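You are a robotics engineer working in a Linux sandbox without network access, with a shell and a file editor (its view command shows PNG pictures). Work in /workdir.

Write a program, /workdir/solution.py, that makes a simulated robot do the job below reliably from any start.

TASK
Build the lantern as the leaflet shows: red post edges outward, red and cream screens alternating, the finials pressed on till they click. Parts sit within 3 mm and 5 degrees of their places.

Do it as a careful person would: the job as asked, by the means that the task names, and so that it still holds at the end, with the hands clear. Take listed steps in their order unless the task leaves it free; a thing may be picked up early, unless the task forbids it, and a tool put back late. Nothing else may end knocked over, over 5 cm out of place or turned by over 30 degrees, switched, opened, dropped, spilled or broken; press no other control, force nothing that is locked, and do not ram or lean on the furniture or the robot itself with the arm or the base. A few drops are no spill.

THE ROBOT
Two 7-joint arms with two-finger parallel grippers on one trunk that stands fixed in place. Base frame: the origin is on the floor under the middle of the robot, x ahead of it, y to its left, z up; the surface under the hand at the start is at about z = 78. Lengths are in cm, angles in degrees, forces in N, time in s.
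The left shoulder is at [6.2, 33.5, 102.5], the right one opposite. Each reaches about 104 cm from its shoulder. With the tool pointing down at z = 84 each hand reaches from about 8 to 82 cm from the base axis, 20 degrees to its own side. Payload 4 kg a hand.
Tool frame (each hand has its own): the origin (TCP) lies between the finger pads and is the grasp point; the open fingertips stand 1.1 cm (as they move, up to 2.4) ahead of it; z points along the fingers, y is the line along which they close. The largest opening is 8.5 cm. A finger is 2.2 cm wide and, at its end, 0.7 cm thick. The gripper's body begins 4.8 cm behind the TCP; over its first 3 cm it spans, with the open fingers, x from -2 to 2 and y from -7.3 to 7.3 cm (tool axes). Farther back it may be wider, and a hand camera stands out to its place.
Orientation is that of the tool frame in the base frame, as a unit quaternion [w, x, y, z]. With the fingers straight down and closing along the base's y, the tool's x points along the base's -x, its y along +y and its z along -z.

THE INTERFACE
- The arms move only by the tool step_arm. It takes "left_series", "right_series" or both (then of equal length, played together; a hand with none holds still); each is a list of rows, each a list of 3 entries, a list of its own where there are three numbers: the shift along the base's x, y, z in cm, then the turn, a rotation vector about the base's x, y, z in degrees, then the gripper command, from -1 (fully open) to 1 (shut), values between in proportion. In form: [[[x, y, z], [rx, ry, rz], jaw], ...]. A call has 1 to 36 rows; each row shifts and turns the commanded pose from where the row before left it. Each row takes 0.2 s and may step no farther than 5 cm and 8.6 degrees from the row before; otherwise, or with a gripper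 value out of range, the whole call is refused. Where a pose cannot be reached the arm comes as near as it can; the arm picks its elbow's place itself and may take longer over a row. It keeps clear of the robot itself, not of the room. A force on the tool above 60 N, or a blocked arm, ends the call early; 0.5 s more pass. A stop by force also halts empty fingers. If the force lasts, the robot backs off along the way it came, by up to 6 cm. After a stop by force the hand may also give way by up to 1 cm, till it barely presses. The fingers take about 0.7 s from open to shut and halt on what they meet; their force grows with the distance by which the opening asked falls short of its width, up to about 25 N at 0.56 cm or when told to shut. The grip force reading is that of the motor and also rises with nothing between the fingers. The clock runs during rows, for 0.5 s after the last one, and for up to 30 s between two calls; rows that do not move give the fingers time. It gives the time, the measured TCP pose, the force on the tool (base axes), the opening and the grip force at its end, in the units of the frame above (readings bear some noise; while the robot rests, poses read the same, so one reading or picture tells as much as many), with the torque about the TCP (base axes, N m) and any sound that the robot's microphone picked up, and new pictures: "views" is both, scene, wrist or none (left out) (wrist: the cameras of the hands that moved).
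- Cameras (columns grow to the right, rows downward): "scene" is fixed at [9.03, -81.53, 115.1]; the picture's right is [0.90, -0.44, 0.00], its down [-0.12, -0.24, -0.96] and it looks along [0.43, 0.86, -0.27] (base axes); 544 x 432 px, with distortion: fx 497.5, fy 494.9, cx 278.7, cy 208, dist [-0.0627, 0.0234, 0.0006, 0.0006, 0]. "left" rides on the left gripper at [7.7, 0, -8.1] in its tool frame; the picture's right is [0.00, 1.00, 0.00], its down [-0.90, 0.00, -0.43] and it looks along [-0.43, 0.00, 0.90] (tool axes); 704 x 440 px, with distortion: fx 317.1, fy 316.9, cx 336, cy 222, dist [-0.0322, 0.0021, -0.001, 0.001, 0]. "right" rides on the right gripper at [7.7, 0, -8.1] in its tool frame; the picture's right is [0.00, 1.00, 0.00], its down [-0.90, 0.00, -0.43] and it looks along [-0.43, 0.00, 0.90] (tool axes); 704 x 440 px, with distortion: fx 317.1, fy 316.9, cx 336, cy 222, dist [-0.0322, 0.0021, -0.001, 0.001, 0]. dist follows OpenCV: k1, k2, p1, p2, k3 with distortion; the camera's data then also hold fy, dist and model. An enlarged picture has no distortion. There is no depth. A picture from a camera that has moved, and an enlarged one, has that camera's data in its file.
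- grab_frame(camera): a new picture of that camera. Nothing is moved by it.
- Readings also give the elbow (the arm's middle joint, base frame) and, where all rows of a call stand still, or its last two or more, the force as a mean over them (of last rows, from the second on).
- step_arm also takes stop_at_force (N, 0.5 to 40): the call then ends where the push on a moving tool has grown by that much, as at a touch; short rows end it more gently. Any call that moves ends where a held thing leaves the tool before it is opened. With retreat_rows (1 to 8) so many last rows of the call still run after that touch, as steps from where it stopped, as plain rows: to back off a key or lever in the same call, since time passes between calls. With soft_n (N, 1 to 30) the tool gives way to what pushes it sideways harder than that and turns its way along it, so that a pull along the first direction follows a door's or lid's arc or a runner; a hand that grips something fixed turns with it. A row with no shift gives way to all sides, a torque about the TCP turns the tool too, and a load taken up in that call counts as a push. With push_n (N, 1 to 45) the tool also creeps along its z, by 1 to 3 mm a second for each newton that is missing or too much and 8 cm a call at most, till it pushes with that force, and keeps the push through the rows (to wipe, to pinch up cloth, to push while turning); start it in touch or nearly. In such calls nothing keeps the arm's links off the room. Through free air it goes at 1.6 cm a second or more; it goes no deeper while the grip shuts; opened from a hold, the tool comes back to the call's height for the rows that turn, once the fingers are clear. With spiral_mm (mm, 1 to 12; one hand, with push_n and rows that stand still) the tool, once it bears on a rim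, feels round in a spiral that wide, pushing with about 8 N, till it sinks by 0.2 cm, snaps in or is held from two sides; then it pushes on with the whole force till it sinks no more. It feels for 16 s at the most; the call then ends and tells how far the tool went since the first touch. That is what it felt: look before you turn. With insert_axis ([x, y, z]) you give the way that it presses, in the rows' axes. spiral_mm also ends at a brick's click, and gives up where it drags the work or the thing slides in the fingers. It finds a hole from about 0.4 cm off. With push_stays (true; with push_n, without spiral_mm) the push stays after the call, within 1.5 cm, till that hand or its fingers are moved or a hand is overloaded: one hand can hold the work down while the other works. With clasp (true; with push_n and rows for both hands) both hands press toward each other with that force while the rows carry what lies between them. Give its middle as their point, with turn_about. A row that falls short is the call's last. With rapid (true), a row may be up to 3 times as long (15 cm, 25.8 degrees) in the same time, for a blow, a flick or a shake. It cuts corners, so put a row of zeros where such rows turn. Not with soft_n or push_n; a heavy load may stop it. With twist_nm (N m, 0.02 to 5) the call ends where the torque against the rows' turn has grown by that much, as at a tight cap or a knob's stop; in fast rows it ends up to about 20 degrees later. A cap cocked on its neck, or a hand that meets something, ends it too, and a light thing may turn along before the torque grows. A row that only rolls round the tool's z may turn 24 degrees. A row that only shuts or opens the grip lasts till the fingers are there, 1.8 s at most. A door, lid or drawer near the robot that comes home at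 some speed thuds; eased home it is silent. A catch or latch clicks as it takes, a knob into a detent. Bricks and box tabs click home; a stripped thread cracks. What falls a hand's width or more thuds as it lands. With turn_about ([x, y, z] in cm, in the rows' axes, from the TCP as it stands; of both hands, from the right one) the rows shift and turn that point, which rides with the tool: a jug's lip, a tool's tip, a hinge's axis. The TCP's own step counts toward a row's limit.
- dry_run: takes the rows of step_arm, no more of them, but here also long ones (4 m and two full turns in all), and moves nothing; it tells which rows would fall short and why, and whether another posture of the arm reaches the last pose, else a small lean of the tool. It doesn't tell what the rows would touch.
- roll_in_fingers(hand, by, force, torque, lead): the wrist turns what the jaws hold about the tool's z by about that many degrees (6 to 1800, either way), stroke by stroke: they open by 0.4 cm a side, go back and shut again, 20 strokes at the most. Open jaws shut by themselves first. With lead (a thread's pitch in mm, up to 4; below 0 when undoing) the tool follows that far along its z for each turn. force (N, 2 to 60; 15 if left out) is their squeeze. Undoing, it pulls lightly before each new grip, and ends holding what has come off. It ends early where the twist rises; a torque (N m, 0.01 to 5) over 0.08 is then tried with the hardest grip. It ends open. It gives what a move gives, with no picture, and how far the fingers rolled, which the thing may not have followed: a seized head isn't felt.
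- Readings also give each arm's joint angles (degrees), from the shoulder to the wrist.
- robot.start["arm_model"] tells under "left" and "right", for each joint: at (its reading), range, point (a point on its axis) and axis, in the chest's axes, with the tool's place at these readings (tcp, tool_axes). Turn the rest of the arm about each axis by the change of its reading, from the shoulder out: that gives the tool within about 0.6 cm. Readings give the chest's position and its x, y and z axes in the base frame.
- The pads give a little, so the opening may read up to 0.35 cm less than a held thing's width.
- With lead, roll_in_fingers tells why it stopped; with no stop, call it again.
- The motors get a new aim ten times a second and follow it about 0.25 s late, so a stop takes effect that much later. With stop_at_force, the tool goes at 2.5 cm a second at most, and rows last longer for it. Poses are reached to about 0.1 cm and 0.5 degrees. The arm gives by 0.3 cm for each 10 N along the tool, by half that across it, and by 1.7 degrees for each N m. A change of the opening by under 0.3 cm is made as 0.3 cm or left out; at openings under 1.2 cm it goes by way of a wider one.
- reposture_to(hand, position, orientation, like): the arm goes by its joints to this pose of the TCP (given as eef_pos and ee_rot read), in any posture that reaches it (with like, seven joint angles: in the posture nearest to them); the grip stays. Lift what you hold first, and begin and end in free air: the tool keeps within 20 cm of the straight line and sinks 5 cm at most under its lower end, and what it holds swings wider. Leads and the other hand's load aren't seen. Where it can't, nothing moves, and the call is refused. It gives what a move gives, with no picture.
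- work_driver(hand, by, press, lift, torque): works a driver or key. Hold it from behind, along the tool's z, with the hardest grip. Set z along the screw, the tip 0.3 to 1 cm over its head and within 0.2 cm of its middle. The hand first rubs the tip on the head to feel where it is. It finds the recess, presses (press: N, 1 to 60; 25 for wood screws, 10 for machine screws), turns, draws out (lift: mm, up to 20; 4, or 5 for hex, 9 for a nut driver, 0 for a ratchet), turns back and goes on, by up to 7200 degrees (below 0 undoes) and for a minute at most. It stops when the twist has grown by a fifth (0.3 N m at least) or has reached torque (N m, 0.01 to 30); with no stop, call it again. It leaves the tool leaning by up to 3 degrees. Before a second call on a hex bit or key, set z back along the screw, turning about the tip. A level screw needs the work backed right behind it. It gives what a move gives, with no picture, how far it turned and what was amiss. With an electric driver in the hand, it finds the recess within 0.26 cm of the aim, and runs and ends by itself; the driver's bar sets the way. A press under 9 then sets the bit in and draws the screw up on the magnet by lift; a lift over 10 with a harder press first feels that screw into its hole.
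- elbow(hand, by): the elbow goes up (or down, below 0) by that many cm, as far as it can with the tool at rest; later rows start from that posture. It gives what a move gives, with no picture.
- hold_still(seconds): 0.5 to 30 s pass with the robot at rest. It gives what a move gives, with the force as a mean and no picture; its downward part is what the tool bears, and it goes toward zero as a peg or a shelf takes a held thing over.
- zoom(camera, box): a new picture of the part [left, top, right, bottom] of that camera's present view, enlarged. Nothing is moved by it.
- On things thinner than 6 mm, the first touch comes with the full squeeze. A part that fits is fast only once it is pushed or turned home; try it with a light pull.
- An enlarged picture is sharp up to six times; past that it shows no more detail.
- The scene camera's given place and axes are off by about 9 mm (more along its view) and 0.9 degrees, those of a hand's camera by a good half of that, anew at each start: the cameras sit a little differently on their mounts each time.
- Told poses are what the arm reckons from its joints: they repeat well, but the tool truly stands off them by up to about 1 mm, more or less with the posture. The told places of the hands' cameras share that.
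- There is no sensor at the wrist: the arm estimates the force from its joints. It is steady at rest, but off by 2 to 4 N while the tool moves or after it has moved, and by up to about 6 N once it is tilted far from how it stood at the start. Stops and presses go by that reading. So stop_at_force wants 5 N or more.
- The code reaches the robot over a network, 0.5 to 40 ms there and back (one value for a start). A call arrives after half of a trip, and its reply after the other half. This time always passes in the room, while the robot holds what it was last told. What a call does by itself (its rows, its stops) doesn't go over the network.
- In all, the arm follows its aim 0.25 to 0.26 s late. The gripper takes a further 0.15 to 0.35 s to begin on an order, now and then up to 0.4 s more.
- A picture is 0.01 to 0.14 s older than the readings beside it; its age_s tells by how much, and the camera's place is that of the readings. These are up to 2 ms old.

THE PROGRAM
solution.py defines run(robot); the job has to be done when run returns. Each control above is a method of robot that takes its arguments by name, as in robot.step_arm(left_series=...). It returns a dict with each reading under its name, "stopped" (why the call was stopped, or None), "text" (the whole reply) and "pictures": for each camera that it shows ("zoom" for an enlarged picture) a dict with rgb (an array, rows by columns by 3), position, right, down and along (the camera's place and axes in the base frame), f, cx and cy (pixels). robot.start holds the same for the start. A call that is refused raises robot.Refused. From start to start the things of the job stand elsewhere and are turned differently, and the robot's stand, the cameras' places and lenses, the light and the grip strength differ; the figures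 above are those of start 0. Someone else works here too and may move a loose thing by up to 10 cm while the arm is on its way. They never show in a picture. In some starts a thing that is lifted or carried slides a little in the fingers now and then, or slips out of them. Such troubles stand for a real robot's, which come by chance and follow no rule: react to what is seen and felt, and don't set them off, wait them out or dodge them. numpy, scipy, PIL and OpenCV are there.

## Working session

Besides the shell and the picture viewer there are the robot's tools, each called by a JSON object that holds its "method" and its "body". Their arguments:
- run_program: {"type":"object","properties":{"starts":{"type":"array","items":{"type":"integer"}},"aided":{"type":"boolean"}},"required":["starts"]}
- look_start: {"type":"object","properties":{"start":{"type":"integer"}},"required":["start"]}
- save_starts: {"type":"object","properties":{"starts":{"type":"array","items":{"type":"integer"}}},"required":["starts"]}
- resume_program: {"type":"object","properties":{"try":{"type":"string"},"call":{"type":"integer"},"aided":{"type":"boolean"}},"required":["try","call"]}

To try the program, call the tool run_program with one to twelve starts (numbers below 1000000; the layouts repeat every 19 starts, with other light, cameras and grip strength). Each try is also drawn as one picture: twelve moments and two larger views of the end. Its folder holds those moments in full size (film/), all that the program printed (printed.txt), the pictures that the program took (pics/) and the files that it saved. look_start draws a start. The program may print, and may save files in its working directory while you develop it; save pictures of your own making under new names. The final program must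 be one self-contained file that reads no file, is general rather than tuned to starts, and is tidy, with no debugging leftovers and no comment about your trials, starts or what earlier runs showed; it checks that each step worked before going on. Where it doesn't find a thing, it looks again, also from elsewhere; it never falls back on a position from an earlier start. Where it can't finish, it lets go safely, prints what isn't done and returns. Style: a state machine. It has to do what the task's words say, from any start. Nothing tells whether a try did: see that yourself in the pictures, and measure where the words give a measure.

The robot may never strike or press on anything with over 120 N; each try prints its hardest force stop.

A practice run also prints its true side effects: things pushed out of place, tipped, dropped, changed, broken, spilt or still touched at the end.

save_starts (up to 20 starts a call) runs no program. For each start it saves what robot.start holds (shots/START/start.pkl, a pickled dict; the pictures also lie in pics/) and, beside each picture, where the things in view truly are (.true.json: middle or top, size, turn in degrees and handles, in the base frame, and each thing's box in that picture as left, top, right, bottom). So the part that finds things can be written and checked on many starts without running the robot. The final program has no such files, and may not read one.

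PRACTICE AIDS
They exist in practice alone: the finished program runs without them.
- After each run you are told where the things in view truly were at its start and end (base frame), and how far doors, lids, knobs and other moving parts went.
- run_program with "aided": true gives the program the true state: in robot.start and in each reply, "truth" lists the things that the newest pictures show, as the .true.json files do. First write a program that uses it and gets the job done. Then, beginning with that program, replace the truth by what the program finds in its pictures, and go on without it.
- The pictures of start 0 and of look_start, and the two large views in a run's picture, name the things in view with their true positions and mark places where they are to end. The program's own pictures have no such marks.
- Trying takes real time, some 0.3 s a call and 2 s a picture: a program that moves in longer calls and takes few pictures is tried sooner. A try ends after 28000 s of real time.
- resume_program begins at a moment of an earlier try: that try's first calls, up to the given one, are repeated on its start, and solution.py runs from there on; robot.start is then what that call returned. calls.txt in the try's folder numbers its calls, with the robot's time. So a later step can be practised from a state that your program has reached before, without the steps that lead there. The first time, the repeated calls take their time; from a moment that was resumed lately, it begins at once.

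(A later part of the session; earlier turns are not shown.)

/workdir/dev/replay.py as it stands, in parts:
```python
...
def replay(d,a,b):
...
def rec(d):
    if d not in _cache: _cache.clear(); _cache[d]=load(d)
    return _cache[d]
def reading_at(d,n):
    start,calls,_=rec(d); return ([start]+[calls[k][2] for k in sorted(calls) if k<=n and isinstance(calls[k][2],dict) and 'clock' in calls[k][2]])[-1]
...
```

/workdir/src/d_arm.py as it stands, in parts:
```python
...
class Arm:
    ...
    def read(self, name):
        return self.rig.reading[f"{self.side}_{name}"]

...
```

{"method": "run_program", "body": {"starts": [1,2,4,5,7,9,12,14,16,18], "aided": true}}

```text
start 1: the program ran to its end; ended at 242 s after 164 calls; force stops 0; side effects: none; picture: runs/018_start1/film.png
truly, at the start (base frame, cm): lantern base middle [52.5, -8.2, 79.3], turned 178.0 degrees; battery candle middle [37.8, 14.6, 82.8], turned -31.0 degrees; top ring middle [45.1, -33.3, 80.5], turned -93.0 degrees; lantern post middle [56.3, 28.2, 86.7], turned -100.0 degrees; lantern screen middle [57.3, -39.3, 84.7], turned -93.0 degrees; lantern post middle [55.1, 21.3, 86.7], turned -100.0 degrees; lantern screen middle [57.9, -28.9, 84.7], turned -93.0 degrees; lantern post middle [53.9, 14.4, 86.7], turned -100.0 degrees; lantern screen middle [62.4, -29.1, 84.7], turned -93.0 degrees; lantern post middle [63.2, 27.0, 86.7], turned -100.0 degrees; lantern screen middle [61.8, -39.5, 84.7], turned -93.0 degrees; lantern post middle [62.0, 20.1, 86.7], turned -100.0 degrees; lantern screen middle [66.3, -39.8, 84.7], turned -93.0 degrees; lantern post middle [60.8, 13.2, 86.7], turned -100.0 degrees; lantern screen middle [66.9, -29.4, 84.7], turned -93.0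 degrees; brass finial middle [51.3, 26.9, 79.7], turned -92.0 degrees
truly, at the end (base frame, cm): lantern base middle [52.5, -8.2, 79.3], turned 178.0 degrees; battery candle middle [37.8, 14.6, 82.8], turned -31.0 degrees; top ring middle [45.1, -33.3, 80.5], turned -93.0 degrees; lantern post middle [56.4, 28.3, 86.7], turned -100.0 degrees; lantern screen middle [57.3, -39.3, 84.7], turned -93.0 degrees; lantern post middle [55.1, 21.3, 86.7], turned -100.0 degrees; lantern screen middle [57.9, -28.6, 84.7], turned -93.0 degrees; lantern post middle [53.9, 14.4, 86.7], turned -95.0 degrees; lantern screen middle [62.4, -29.1, 84.7], turned -93.0 degrees; lantern post middle [63.2, 27.0, 86.7], turned -100.0 degrees; lantern screen middle [61.8, -39.5, 84.7], turned -93.0 degrees; lantern post middle [62.0, 20.1, 86.7], turned -100.0 degrees; lantern screen middle [66.3, -39.7, 84.7], turned -93.0 degrees; lantern post middle [60.9, 13.2, 86.7], turned -100.0 degrees; lantern screen middle [66.9, -29.4, 84.7], turned -93.0 degrees; brass finial middle [51.3, 26.9, 79.7], turned -92.0 degrees
not done: candle not in place, post not in place, post not in place, post not in place, post not in place, post not in place, post not in place, red screen not in place, red screen not in place, red screen not in place, cream screen not in place, cream screen not in place, cream screen not in place, ring not in place, finial not in place, finial not in place, finial not in place, finial not in place, finial not in place, finial not in place

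start 2: the program ran to its end; ended at 252 s after 165 calls; force stops 0; side effects: none; picture: runs/018_start2/film.png
truly, at the start (base frame, cm): lantern base middle [41.6, -2.2, 79.3], turned 87.0 degrees; battery candle middle [42.4, 17.0, 82.8], turned -156.0 degrees; top ring middle [39.3, -26.0, 80.5], turned -91.0 degrees; lantern post middle [48.0, 32.2, 86.7], turned -90.0 degrees; lantern screen middle [51.7, -31.5, 84.7], turned -91.0 degrees; lantern post middle [48.0, 25.2, 86.7], turned -90.0 degrees; lantern screen middle [52.0, -21.1, 84.7], turned -91.0 degrees; lantern post middle [48.0, 18.2, 86.7], turned -90.0 degrees; lantern screen middle [56.5, -21.2, 84.7], turned -91.0 degrees; lantern post middle [55.0, 32.2, 86.7], turned -90.0 degrees; lantern screen middle [56.2, -31.6, 84.7], turned -91.0 degrees; lantern post middle [55.0, 25.2, 86.7], turned -90.0 degrees; lantern screen middle [60.7, -31.7, 84.7], turned -91.0 degrees; lantern post middle [55.0, 18.2, 86.7], turned -90.0 degrees; lantern screen middle [61.0, -21.3, 84.7], turned -91.0 degrees; brass finial middle [34.0, 33.5, 80.0], turned -90.0 degrees
truly, at the end (base frame, cm): lantern base middle [41.6, -2.2, 79.3], turned 87.0 degrees; battery candle middle [42.4, 17.0, 82.8], turned -156.0 degrees; top ring middle [39.3, -26.0, 80.5], turned -92.0 degrees; lantern post middle [48.0, 32.2, 86.7], turned -98.0 degrees; lantern screen middle [51.7, -31.5, 84.7], turned -92.0 degrees; lantern post middle [48.0, 25.2, 86.7], turned -90.0 degrees; lantern screen middle [51.8, -21.0, 84.7], turned -92.0 degrees; lantern post middle [48.0, 18.2, 86.7], turned -90.0 degrees; lantern screen middle [56.4, -21.2, 84.7], turned -92.0 degrees; lantern post middle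 [55.0, 32.2, 86.7], turned -92.0 degrees; lantern screen middle [57.5, -31.6, 86.0], turned -92.0 degrees; lantern post middle [55.0, 25.2, 86.7], turned -90.0 degrees; lantern screen middle [60.9, -30.5, 84.7], turned -92.0 degrees; lantern post middle [55.0, 18.2, 86.7], turned -90.0 degrees; lantern screen middle [60.9, -21.3, 84.7], turned -92.0 degrees; brass finial middle [34.0, 33.5, 80.0], turned -90.0 degrees
not done: candle not in place, post not in place, post not in place, post not in place, post not in place, post not in place, post not in place, red screen not in place, red screen not in place, red screen not in place, cream screen not in place, cream screen not in place, cream screen not in place, ring not in place, finial not in place, finial not in place, finial not in place, finial not in place, finial not in place, finial not in place

start 4: the program ran to its end; ended at 267 s after 165 calls; force stops 0; side effects: none; picture: runs/018_start4/film.png
truly, at the start (base frame, cm): lantern base middle [47.3, -2.3, 79.3], turned 7.0 degrees; battery candle middle [41.2, 8.5, 80.6], turned 175.0 degrees; top ring middle [40.2, -25.5, 80.5], turned -94.0 degrees; lantern post middle [48.0, 32.1, 86.7], turned -90.0 degrees; lantern screen middle [52.3, -31.4, 84.7], turned -94.0 degrees; lantern post middle [48.0, 25.1, 86.7], turned -90.0 degrees; lantern screen middle [53.0, -21.1, 84.7], turned -94.0 degrees; lantern post middle [48.0, 18.1, 86.7], turned -90.0 degrees; lantern screen middle [57.5, -21.3, 84.7], turned -94.0 degrees; lantern post middle [55.0, 32.1, 86.7], turned -90.0 degrees; lantern screen middle [56.8, -31.7, 84.7], turned -94.0 degrees; lantern post middle [55.0, 25.1, 86.7], turned -90.0 degrees; lantern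 screen middle [61.3, -32.0, 84.7], turned -94.0 degrees; lantern post middle [55.0, 18.1, 86.7], turned -90.0 degrees; lantern screen middle [62.0, -21.6, 84.7], turned -94.0 degrees; brass finial middle [34.4, 35.7, 79.7], turned 109.0 degrees
truly, at the end (base frame, cm): lantern base middle [47.3, -2.3, 79.3], turned 7.0 degrees; battery candle middle [41.2, 8.5, 80.6], turned 175.0 degrees; top ring middle [40.2, -25.5, 80.5], turned -94.0 degrees; lantern post middle [48.0, 32.1, 86.7], turned -90.0 degrees; lantern screen middle [52.3, -32.1, 84.7], turned -93.0 degrees; lantern post middle [48.0, 25.1, 86.7], turned -90.0 degrees; lantern screen middle [53.0, -21.8, 84.7], turned -94.0 degrees; lantern post middle [48.0, 18.1, 86.7], turned -90.0 degrees; lantern screen middle [57.5, -21.3, 84.7], turned -94.0 degrees; lantern post middle [55.0, 32.1, 86.7], turned -87.0 degrees; lantern screen middle [56.8, -31.7, 84.7], turned -94.0 degrees; lantern post middle [55.0, 25.2, 86.7], turned -91.0 degrees; lantern screen middle [61.3, -32.0, 84.7], turned -94.0 degrees; lantern post middle [55.0, 18.2, 86.7], turned -90.0 degrees; lantern screen middle [62.0, -21.6, 84.7], turned -94.0 degrees; brass finial middle [34.6, 35.8, 79.7], turned 21.0 degrees
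not done: candle not in place, post not in place, post not in place, post not in place, post not in place, post not in place, post not in place, red screen not in place, red screen not in place, red screen not in place, cream screen not in place, cream screen not in place, cream screen not in place, ring not in place, finial not in place, finial not in place, finial not in place, finial not in place, finial not in place, finial not in place

start 5: the program ran to its end; ended at 286 s after 185 calls; force stops 0; side effects: none; picture: runs/018_start5/film.png
truly, at the start (base frame, cm): lantern base middle [44.8, -2.2, 79.3], turned -83.0 degrees; battery candle middle [35.7, 17.4, 82.8], turned 38.0 degrees; top ring middle [39.7, -28.1, 80.5], turned -85.0 degrees; lantern post middle [48.0, 32.1, 86.7], turned -90.0 degrees; lantern screen middle [52.6, -32.2, 84.7], turned -85.0 degrees; lantern post middle [48.0, 25.1, 86.7], turned -90.0 degrees; lantern screen middle [51.7, -21.8, 84.7], turned -85.0 degrees; lantern post middle [48.0, 18.1, 86.7], turned -90.0 degrees; lantern screen middle [56.2, -21.4, 84.7], turned -85.0 degrees; lantern post middle [55.0, 32.1, 86.7], turned -90.0 degrees; lantern screen middle [57.1, -31.8, 84.7], turned -85.0 degrees; lantern post middle [55.0, 25.1, 86.7], turned -90.0 degrees; lantern screen middle [61.6, -31.4, 84.7], turned -85.0 degrees; lantern post middle [55.0, 18.1, 86.7], turned -90.0 degrees; lantern screen middle [60.6, -21.0, 84.7], turned -85.0 degrees; brass finial middle [43.3, 35.4, 79.7], turned -49.0 degrees
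truly, at the end (base frame, cm): lantern base middle [44.8, -2.2, 79.3], turned -83.0 degrees; battery candle middle [35.7, 17.4, 82.8], turned 38.0 degrees; top ring middle [39.3, -28.0, 80.5], turned -84.0 degrees; lantern post middle [48.0, 32.1, 86.7], turned -90.0 degrees; lantern screen middle [52.6, -32.2, 84.7], turned -85.0 degrees; lantern post middle [48.0, 25.2, 86.7], turned -90.0 degrees; lantern screen middle [51.7, -21.8, 84.7], turned -85.0 degrees; lantern post middle [48.0, 18.1, 86.7], turned -97.0 degrees; lantern screen middle [56.1, -21.4, 84.7], turned -85.0 degrees; lantern post middle [55.0, 32.1, 86.7], turned -90.0 degrees; lantern screen middle [40.7, -10.5, 80.6], turned 22.0 degrees; lantern post middle [55.0, 25.1, 86.7], turned -94.0 degrees; lantern screen middle [61.8, -31.5, 84.7], turned -85.0 degrees; lantern post middle [55.0, 18.1, 86.7], turned -90.0 degrees; lantern screen middle [59.7, -10.2, 81.9], turned 95.0 degrees; brass finial middle [43.3, 35.4, 79.7], turned -49.0 degrees
not done: candle not in place, post not in place, post not in place, post not in place, post not in place, post not in place, post not in place, red screen not in place, red screen not in place, red screen not in place, cream screen not in place, cream screen not in place, cream screen not in place, ring not in place, finial not in place, finial not in place, finial not in place, finial not in place, finial not in place, finial not in place

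start 7: the program ran to its end; ended at 296 s after 183 calls; force stops 0; side effects: none; picture: runs/018_start7/film.png
truly, at the start (base frame, cm): lantern base middle [50.8, -0.3, 79.3], turned 13.0 degrees; battery candle middle [34.6, 10.4, 82.0], turned 37.0 degrees; top ring middle [39.6, -28.1, 80.5], turned -95.0 degrees; lantern post middle [50.6, 33.3, 86.7], turned -92.0 degrees; lantern screen middle [51.7, -34.2, 84.7], turned -95.0 degrees; lantern post middle [50.3, 26.3, 86.7], turned -92.0 degrees; lantern screen middle [52.5, -23.9, 84.7], turned -95.0 degrees; lantern post middle [50.0, 19.3, 86.7], turned -92.0 degrees; lantern screen middle [57.0, -24.2, 84.7], turned -95.0 degrees; lantern post middle [57.6, 33.0, 86.7], turned -92.0 degrees; lantern screen middle [56.2, -34.6, 84.7], turned -95.0 degrees; lantern post middle [57.3, 26.0, 86.7], turned -92.0 degrees; lantern screen middle [60.6, -34.9, 84.7], turned -95.0 degrees; lantern post middle [57.0, 19.0, 86.7], turned -92.0 degrees; lantern screen middle [61.5, -24.6, 84.7], turned -95.0 degrees; brass finial middle [46.1, 31.9, 79.7], turned 11.0 degrees
truly, at the end (base frame, cm): lantern base middle [50.8, -0.3, 79.3], turned 13.0 degrees; battery candle middle [34.6, 10.4, 82.0], turned 37.0 degrees; top ring middle [39.4, -27.9, 80.5], turned -94.0 degrees; lantern post middle [50.6, 33.3, 86.7], turned -92.0 degrees; lantern screen middle [51.7, -34.2, 84.7], turned -95.0 degrees; lantern post middle [40.9, 23.7, 80.4], turned 105.0 degrees; lantern screen middle [52.5, -23.9, 84.7], turned -95.0 degrees; lantern post middle [50.0, 19.2, 86.7], turned -96.0 degrees; lantern screen middle [65.9, -3.7, 78.2], turned -24.0 degrees; lantern post middle [57.6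, 33.0, 86.7], turned -92.0 degrees; lantern screen middle [56.1, -34.4, 84.7], turned -95.0 degrees; lantern post middle [57.3, 26.0, 86.7], turned -92.0 degrees; lantern screen middle [60.6, -34.9, 84.7], turned -95.0 degrees; lantern post middle [57.1, 19.1, 86.7], turned -94.0 degrees; lantern screen middle [61.4, -24.6, 84.7], turned -95.0 degrees; brass finial middle [46.1, 31.9, 79.7], turned 11.0 degrees
not done: candle not in place, post not in place, post not in place, post not in place, post not in place, post not in place, post not in place, red screen not in place, red screen not in place, red screen not in place, cream screen not in place, cream screen not in place, cream screen not in place, ring not in place, finial not in place, finial not in place, finial not in place, finial not in place, finial not in place, finial not in place

start 9: the program ran to its end; ended at 236 s after 153 calls; force stops 0; side effects: none; picture: runs/018_start9/film.png
truly, at the start (base frame, cm): lantern base middle [51.1, -2.1, 79.3], turned 14.0 degrees; battery candle middle [41.5, 15.2, 82.8], turned -173.0 degrees; top ring middle [39.3, -26.4, 80.5], turned -92.0 degrees; lantern post middle [48.0, 32.1, 86.7], turned -90.0 degrees; lantern screen middle [51.6, -32.0, 84.7], turned -92.0 degrees; lantern post middle [48.0, 25.1, 86.7], turned -90.0 degrees; lantern screen middle [51.9, -21.6, 84.7], turned -92.0 degrees; lantern post middle [48.0, 18.1, 86.7], turned -90.0 degrees; lantern screen middle [56.4, -21.7, 84.7], turned -92.0 degrees; lantern post middle [55.0, 32.1, 86.7], turned -90.0 degrees; lantern screen middle [56.1, -32.1, 84.7], turned -92.0 degrees; lantern post middle [55.0, 25.1, 86.7], turned -90.0 degrees; lantern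 screen middle [60.6, -32.3, 84.7], turned -92.0 degrees; lantern post middle [55.0, 18.1, 86.7], turned -90.0 degrees; lantern screen middle [60.9, -21.9, 84.7], turned -92.0 degrees; brass finial middle [31.7, 18.1, 79.7], turned -179.0 degrees
truly, at the end (base frame, cm): lantern base middle [51.1, -2.1, 79.3], turned 14.0 degrees; battery candle middle [41.5, 15.2, 82.8], turned -173.0 degrees; top ring middle [39.2, -26.4, 80.5], turned -92.0 degrees; lantern post middle [48.1, 32.1, 86.7], turned -89.0 degrees; lantern screen middle [51.5, -32.0, 84.7], turned -92.0 degrees; lantern post middle [48.0, 25.2, 86.7], turned -88.0 degrees; lantern screen middle [51.8, -21.6, 84.7], turned -92.0 degrees; lantern post middle [48.4, 17.4, 86.8], turned -90.0 degrees; lantern screen middle [56.3, -21.7, 84.7], turned -92.0 degrees; lantern post middle [50.9, 14.3, 81.4], turned 170.0 degrees; lantern screen middle [55.6, -42.6, 81.9], turned 88.0 degrees; lantern post middle [56.1, 25.8, 86.8], turned -89.0 degrees; lantern screen middle [60.5, -32.2, 84.7], turned -92.0 degrees; lantern post middle [55.7, 17.1, 86.8], turned -90.0 degrees; lantern screen middle [60.8, -21.8, 84.7], turned -92.0 degrees; brass finial middle [31.7, 17.8, 79.7], turned -89.0 degrees
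not done: candle not in place, post not in place, post not in place, post not in place, post not in place, post not in place, post not in place, red screen not in place, red screen not in place, red screen not in place, cream screen not in place, cream screen not in place, cream screen not in place, ring not in place, finial not in place, finial not in place, finial not in place, finial not in place, finial not in place, finial not in place

start 12: the program ran to its end; ended at 263 s after 165 calls; force stops 0; side effects: none; picture: runs/018_start12/film.png
truly, at the start (base frame, cm): lantern base middle [43.0, -1.4, 79.3], turned -91.0 degrees; battery candle middle [32.0, 22.4, 82.8], turned -45.0 degrees; top ring middle [39.4, -25.2, 80.5], turned -90.0 degrees; lantern post middle [48.0, 32.1, 86.7], turned -90.0 degrees; lantern screen middle [51.9, -30.4, 84.7], turned -90.0 degrees; lantern post middle [48.0, 25.1, 86.7], turned -90.0 degrees; lantern screen middle [51.8, -20.0, 84.7], turned -90.0 degrees; lantern post middle [48.0, 18.1, 86.7], turned -90.0 degrees; lantern screen middle [56.3, -19.9, 84.7], turned -90.0 degrees; lantern post middle [55.0, 32.1, 86.7], turned -90.0 degrees; lantern screen middle [56.4, -30.3, 84.7], turned -90.0 degrees; lantern post middle [55.0, 25.1, 86.7], turned -90.0 degrees; lantern screen middle [60.9, -30.3, 84.7], turned -90.0 degrees; lantern post middle [55.0, 18.1, 86.7], turned -90.0 degrees; lantern screen middle [60.8, -19.9, 84.7], turned -90.0 degrees; brass finial middle [34.5, 32.3, 79.7], turned 169.0 degrees
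truly, at the end (base frame, cm): lantern base middle [43.0, -1.4, 79.3], turned -91.0 degrees; battery candle middle [32.0, 22.4, 82.8], turned -46.0 degrees; top ring middle [39.4, -25.2, 80.5], turned -90.0 degrees; lantern post middle [48.0, 32.1, 86.7], turned -90.0 degrees; lantern screen middle [30.2, -9.9, 78.8], turned -98.0 degrees; lantern post middle [39.8, 20.8, 80.1], turned -135.0 degrees; lantern screen middle [44.4, -19.8, 81.2], turned -89.0 degrees; lantern post middle [48.0, 18.2, 86.7], turned -95.0 degrees; lantern screen middle [56.4, -19.9, 84.7], turned -90.0 degrees; lantern post middle [39.8, 24.3, 81.5], turned -125.0 degrees; lantern screen middle [56.4, -30.3, 84.7], turned -90.0 degrees; lantern post middle [55.0, 25.1, 86.7], turned -90.0 degrees; lantern screen middle [60.9, -30.3, 84.7], turned -90.0 degrees; lantern post middle [55.0, 18.1, 86.7], turned -90.0 degrees; lantern screen middle [61.0, -22.5, 84.7], turned -90.0 degrees; brass finial middle [34.5, 32.3, 79.7], turned 169.0 degrees
not done: candle not in place, post not in place, post not in place, post not in place, post not in place, post not in place, post not in place, red screen not in place, red screen not in place, red screen not in place, cream screen not in place, cream screen not in place, cream screen not in place, ring not in place, finial not in place, finial not in place, finial not in place, finial not in place, finial not in place, finial not in place

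start 14: the program ran to its end; ended at 274 s after 167 calls; force stops 0; side effects: none; picture: runs/018_start14/film.png
truly, at the start (base frame, cm): lantern base middle [48.5, -2.0, 79.3], turned -82.0 degrees; battery candle middle [34.1, 14.8, 82.8], turned -128.0 degrees; top ring middle [39.4, -27.0, 80.5], turned -91.0 degrees; lantern post middle [48.0, 32.1, 86.7], turned -90.0 degrees; lantern screen middle [51.8, -32.4, 84.7], turned -91.0 degrees; lantern post middle [48.0, 25.1, 86.7], turned -90.0 degrees; lantern screen middle [52.0, -22.0, 84.7], turned -91.0 degrees; lantern post middle [48.0, 18.1, 86.7], turned -90.0 degrees; lantern screen middle [56.5, -22.1, 84.7], turned -91.0 degrees; lantern post middle [55.0, 32.1, 86.7], turned -90.0 degrees; lantern screen middle [56.3, -32.5, 84.7], turned -91.0 degrees; lantern post middle [55.0, 25.1, 86.7], turned -90.0 degrees; lantern screen middle [60.8, -32.6, 84.7], turned -91.0 degrees; lantern post middle [55.0, 18.1, 86.7], turned -90.0 degrees; lantern screen middle [61.0, -22.2, 84.7], turned -91.0 degrees; brass finial middle [34.0, 33.5, 80.0], turned -90.0 degrees
truly, at the end (base frame, cm): lantern base middle [48.5, -2.0, 79.3], turned -82.0 degrees; battery candle middle [34.1, 14.8, 82.8], turned -128.0 degrees; top ring middle [39.4, -27.0, 80.5], turned -91.0 degrees; lantern post middle [48.0, 32.1, 86.7], turned -90.0 degrees; lantern screen middle [52.0, -32.7, 84.7], turned -91.0 degrees; lantern post middle [47.7, 21.1, 88.1], turned -121.0 degrees; lantern screen middle [51.8, -21.9, 84.7], turned -91.0 degrees; lantern post middle [48.0, 18.1, 86.7], turned -90.0 degrees; lantern screen middle [56.5, -22.1, 84.7], turned -91.0 degrees; lantern post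 middle [54.2, 31.1, 86.8], turned -90.0 degrees; lantern screen middle [56.1, -32.5, 84.7], turned -91.0 degrees; lantern post middle [55.0, 25.2, 86.7], turned -92.0 degrees; lantern screen middle [60.8, -32.6, 84.7], turned -91.0 degrees; lantern post middle [55.0, 18.1, 86.7], turned -90.0 degrees; lantern screen middle [61.0, -22.2, 84.7], turned -91.0 degrees; brass finial middle [34.0, 33.5, 80.0], turned -90.0 degrees
not done: candle not in place, post not in place, post not in place, post not in place, post not in place, post not in place, post not in place, red screen not in place, red screen not in place, red screen not in place, cream screen not in place, cream screen not in place, cream screen not in place, ring not in place, finial not in place, finial not in place, finial not in place, finial not in place, finial not in place, finial not in place

start 16: the program ran to its end; ended at 255 s after 165 calls; force stops 0; side effects: none; picture: runs/018_start16/film.png
truly, at the start (base frame, cm): lantern base middle [48.1, -2.1, 79.3], turned -179.0 degrees; battery candle middle [32.1, 18.7, 82.8], turned 37.0 degrees; top ring middle [38.8, -30.0, 80.5], turned -89.0 degrees; lantern post middle [48.0, 32.1, 86.7], turned -90.0 degrees; lantern screen middle [51.4, -34.8, 84.7], turned -89.0 degrees; lantern post middle [48.0, 25.1, 86.7], turned -90.0 degrees; lantern screen middle [51.2, -24.4, 84.7], turned -89.0 degrees; lantern post middle [48.0, 18.1, 86.7], turned -90.0 degrees; lantern screen middle [55.7, -24.3, 84.7], turned -89.0 degrees; lantern post middle [55.0, 32.1, 86.7], turned -90.0 degrees; lantern screen middle [55.9, -34.7, 84.7], turned -89.0 degrees; lantern post middle [55.0, 25.1, 86.7], turned -90.0 degrees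; lantern screen middle [60.4, -34.6, 84.7], turned -89.0 degrees; lantern post middle [55.0, 18.1, 86.7], turned -90.0 degrees; lantern screen middle [60.2, -24.2, 84.7], turned -89.0 degrees; brass finial middle [32.2, 28.5, 79.7], turned 87.0 degrees
truly, at the end (base frame, cm): lantern base middle [48.1, -2.1, 79.3], turned -179.0 degrees; battery candle middle [32.1, 18.7, 82.8], turned 37.0 degrees; top ring middle [38.8, -30.0, 80.5], turned -88.0 degrees; lantern post middle [48.0, 32.1, 86.7], turned -90.0 degrees; lantern screen middle [51.7, -45.1, 81.9], turned 92.0 degrees; lantern post middle [47.7, 23.1, 88.1], turned -105.0 degrees; lantern screen middle [60.4, -2.6, 80.1], turned -62.0 degrees; lantern post middle [48.0, 18.1, 86.7], turned -84.0 degrees; lantern screen middle [55.8, -24.1, 84.7], turned -88.0 degrees; lantern post middle [55.0, 32.1, 86.7], turned -90.0 degrees; lantern screen middle [55.9, -34.7, 84.7], turned -88.0 degrees; lantern post middle [48.4, 28.2, 81.4], turned -134.0 degrees; lantern screen middle [60.4, -34.6, 84.7], turned -88.0 degrees; lantern post middle [55.0, 18.1, 86.7], turned -90.0 degrees; lantern screen middle [60.1, -24.2, 84.7], turned -88.0 degrees; brass finial middle [32.5, 28.5, 79.7], turned -1.0 degrees
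not done: candle not in place, post not in place, post not in place, post not in place, post not in place, post not in place, post not in place, red screen not in place, red screen not in place, red screen not in place, cream screen not in place, cream screen not in place, cream screen not in place, ring not in place, finial not in place, finial not in place, finial not in place, finial not in place, finial not in place, finial not in place

start 18: the program ran to its end; ended at 245 s after 163 calls; force stops 0; side effects: none; picture: runs/018_start18/film.png
truly, at the start (base frame, cm): lantern base middle [39.5, -1.2, 79.3], turned 108.0 degrees; battery candle middle [38.0, 18.1, 82.8], turned -79.0 degrees; top ring middle [38.9, -28.1, 80.5], turned -87.0 degrees; lantern post middle [48.1, 31.6, 86.7], turned -89.0 degrees; lantern screen middle [51.6, -32.7, 84.7], turned -87.0 degrees; lantern post middle [48.2, 24.6, 86.7], turned -89.0 degrees; lantern screen middle [51.1, -22.3, 84.7], turned -87.0 degrees; lantern post middle [48.3, 17.6, 86.7], turned -89.0 degrees; lantern screen middle [55.6, -22.1, 84.7], turned -87.0 degrees; lantern post middle [55.1, 31.7, 86.7], turned -89.0 degrees; lantern screen middle [56.1, -32.5, 84.7], turned -87.0 degrees; lantern post middle [55.2, 24.7, 86.7], turned -89.0 degrees; lantern screen middle [60.6, -32.2, 84.7], turned -87.0 degrees; lantern post middle [55.3, 17.7, 86.7], turned -89.0 degrees; lantern screen middle [60.1, -21.8, 84.7], turned -87.0 degrees; brass finial middle [32.5, 27.4, 79.7], turned -44.0 degrees
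truly, at the end (base frame, cm): lantern base middle [39.5, -1.2, 79.3], turned 108.0 degrees; battery candle middle [38.0, 18.1, 82.8], turned -79.0 degrees; top ring middle [38.9, -28.1, 80.5], turned -87.0 degrees; lantern post middle [48.2, 31.7, 86.7], turned -89.0 degrees; lantern screen middle [35.4, -6.1, 80.9], turned 41.0 degrees; lantern post middle [48.2, 24.6, 86.7], turned -89.0 degrees; lantern screen middle [51.2, -22.3, 84.7], turned -87.0 degrees; lantern post middle [48.3, 17.6, 86.7], turned -89.0 degrees; lantern screen middle [55.7, -22.1, 84.7], turned -87.0 degrees; lantern post middle [61.1, 25.6, 78.9], turned 156.0 degrees; lantern screen middle [56.2, -32.5, 84.7], turned -87.0 degrees; lantern post middle [52.5, 27.4, 81.3], turned -20.0 degrees; lantern screen middle [60.7, -32.3, 84.7], turned -87.0 degrees; lantern post middle [55.3, 17.7, 86.7], turned -89.0 degrees; lantern screen middle [66.1, -10.3, 78.2], turned -16.0 degrees; brass finial middle [32.7, 27.5, 79.7], turned 46.0 degrees
not done: candle not in place, post not in place, post not in place, post not in place, post not in place, post not in place, post not in place, red screen not in place, red screen not in place, red screen not in place, cream screen not in place, cream screen not in place, cream screen not in place, ring not in place, finial not in place, finial not in place, finial not in place, finial not in place, finial not in place, finial not in place
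```

```bash
cd /workdir; cat > dev/dropev.py <<'E'
"""collects drop events -> /tmp/drops/*.pkl"""
import sys; runs=sys.argv[1:]; sys.argv=['x']
exec(open('/workdir/dev/replay.py').read())
os.makedirs('/tmp/drops',exist_ok=True)
for d in runs:
    L=open('/workdir/runs/%s/log.txt'%d).read(); start,calls,states=rec(d)
    for m in re.finditer(r'INJECT drop at row (\d+)\n((?!INJECT).)*?DROPPED (\w+) (\d+) \[(.*?)\].*?LOOKED (\d+)',L,re.S):
        kind,a,b=m[3],int(m[4]),int(m[6]); src=np.array(m[5].split(),float)
        pics=[(calls[n],reading_at(d,n)) for n in range(a,b+1) if calls[n][0]=='grab_frame']
        T={}
        for (nm,ar,r),_ in pics:
            for t in r['truth']:
                if kind in t['name']: T[tuple(t['centre'])]=t
        odd=[(t['centre'],t['yaw'],t['tilt']) for t in T.values() if t['tilt']>3]
        print(d,a,kind,'row',m[1],src,odd)
        pickle.dump(dict(d=d,n=a,kind=kind,src=src,pics=pics,start=start,state=[s for s in states if s[0]<=a][-1],truth=list(T.values())),open('/tmp/drops/%s_%d.pkl'%(d,a),'wb'))
E
python3 dev/dropev.py $(ls runs | grep ^018) | grep -v "\[\]"
```

```text
018_start12 58 post row 0 [47.96 25.13 86.66] [([39.9, 20.8, 80.2], -136.0, 95)]
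018_start12 77 post row 0 [48.05 18.16 86.66] [([39.9, 20.8, 80.2], -136.0, 95)]
018_start12 97 post row 12 [54.87 32.17 86.66] [([39.8, 20.8, 80.1], -135.0, 95), ([39.8, 24.3, 81.5], -125.0, 108)]
018_start12 137 screen row 1 [ 51.82 -20.    84.73] [([44.4, -19.8, 81.2], -89.0, 90)]
018_start12 156 screen row 14 [ 51.88 -30.37  84.72] [([30.2, -9.9, 78.8], -98.0, 93), ([44.4, -19.8, 81.2], -89.0, 90)]
018_start14 97 post row 0 [54.92 32.11 86.66] [([54.2, 31.1, 86.8], -90.0, 11)]
018_start16 77 post row 12 [55.03 25.12 86.67] [([48.4, 28.2, 81.4], -134.0, 90)]
018_start16 97 post row 1 [48.01 18.16 86.67] [([48.4, 28.2, 81.4], -134.0, 90)]
018_start16 118 screen row 2 [ 51.49 -34.82  84.74] [([51.7, -45.1, 81.9], 92.0, 95)]
018_start16 137 screen row 0 [ 55.65 -24.32  84.73] [([51.7, -45.1, 81.9], 92.0, 95)]
018_start16 156 screen row 11 [ 51.16 -24.46  84.73] [([51.7, -45.1, 81.9], 92.0, 95), ([60.4, -2.6, 80.1], -62.0, 100)]
018_start18 56 post row 2 [55.12 31.66 86.66] [([61.1, 25.6, 78.9], 156.0, 90)]
018_start18 75 post row 13 [55.23 24.69 86.67] [([48.2, 25.7, 86.8], -89.0, 9), ([61.1, 25.6, 78.9], 156.0, 90), ([52.5, 27.4, 81.3], -21.0, 90)]
018_start18 94 post row 0 [48.15 31.56 86.67] [([61.1, 25.6, 78.9], 156.0, 90), ([52.5, 27.4, 81.3], -20.0, 90)]
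018_start18 134 screen row 15 [ 51.69 -32.79  84.71] [([35.4, -6.1, 80.9], 41.0, 90)]
018_start18 154 screen row 1 [ 60.12 -21.97  84.71] [([35.4, -6.1, 80.9], 41.0, 90), ([66.1, -10.3, 78.2], -16.0, 90)]
018_start2 156 screen row 2 [ 56.16 -31.55  84.68] [([57.5, -31.6, 86.0], -92.0, 14)]
018_start5 138 screen row 15 [ 57.04 -31.91  84.7 ] [([40.7, -10.5, 80.6], 22.0, 75)]
018_start5 158 screen row 3 [ 60.67 -21.22  84.71] [([40.7, -10.5, 80.6], 22.0, 75), ([59.7, -10.2, 81.9], 95.0, 94)]
018_start7 77 post row 11 [50.31 26.37 86.66] [([40.9, 23.7, 80.4], 105.0, 95)]
018_start7 97 post row 0 [50.04 19.41 86.66] [([40.9, 23.7, 80.4], 105.0, 95)]
018_start7 137 screen row 10 [ 56.91 -24.13  84.71] [([65.9, -3.7, 78.2], -24.0, 90)]
018_start7 156 screen row 0 [ 56.15 -34.46  84.69] [([65.9, -3.7, 78.2], -24.0, 90)]
018_start9 56 post row 13 [54.89 32.04 86.66] [([48.4, 17.4, 86.8], -90.0, 7), ([50.9, 14.3, 81.4], 170.0, 90), ([56.1, 25.8, 86.8], -89.0, 11), ([55.7, 17.1, 86.8], -90.0, 10)]
018_start9 76 post row 2 [47.9  32.04 86.67] [([48.4, 17.4, 86.8], -90.0, 7), ([50.9, 14.3, 81.4], 170.0, 90), ([56.1, 25.8, 86.8], -89.0, 11), ([55.7, 17.1, 86.8], -90.0, 10)]
018_start9 96 post row 0 [47.92 25.06 86.66] [([48.4, 17.4, 86.8], -90.0, 7), ([50.9, 14.3, 81.4], 170.0, 90), ([56.1, 25.8, 86.8], -89.0, 11), ([55.7, 17.1, 86.8], -90.0, 10)]
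018_start9 117 screen row 6 [ 56.32 -21.64  84.71] [([57.4, -21.9, 85.9], -92.0, 12)]
018_start9 136 screen row 1 [ 56.13 -31.99  84.71] [([57.4, -21.9, 85.9], -92.0, 12), ([55.6, -42.6, 81.9], 88.0, 95)]
```

```bash
cd /workdir; ls; wc -l src/*.py; cat dev/build.py; ls tries 2>/dev/null | tail -30
```

```text
dev
pics
runs
shots
solution.py
src
start0
truth_all.txt
   311 src/a_geometry.py
   167 src/b_shapes.py
   351 src/c_vision.py
   378 src/d_arm.py
   246 src/e_parts.py
   291 src/f_bench.py
   112 src/g_plan.py
   484 src/h_job.py
   137 src/z_debug.py
  2477 total
"""build.py [final] | [stop=EXPR] [resume=RUN:CALL]"""
import sys,glob,pickle,base64
src=''.join(open(f).read() for f in sorted(glob.glob('/workdir/src/[a-y]_*.py')))
if 'final' not in sys.argv:
    src+=open('/workdir/src/z_debug.py').read()
    for a in sys.argv[1:]:
        if a.startswith('stop='): src+='_D.stop=lambda j,st: %s\n'%a[5:]
        if a.startswith('set='): src+=a[4:]+'\n'
        if a.startswith('add='): src+=open(a[4:]).read()
        if a.startswith('resume='):
            d,n=a[7:].split(':'); f=open('/workdir/runs/%s/rec.pkl'%d,'rb'); reading=pickle.load(f); best=None
            while True:
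                try: r=pickle.load(f)
                except EOFError: break
                if r[0]=='state':
                    if r[1]<=int(n) and (best is None or r[1]>best[0]): best=(r[1],reading,r[2])
                elif isinstance(r[2],dict) and 'clock' in r[2]: reading=r[2]
            print('resume at call',best[0]); src+='_D.resume=%r\n'%base64.b64encode(pickle.dumps(best))
compile(src,'solution.py','exec'); open('/workdir/solution.py','w').write(src); print(src.count('\n'),'lines')
```

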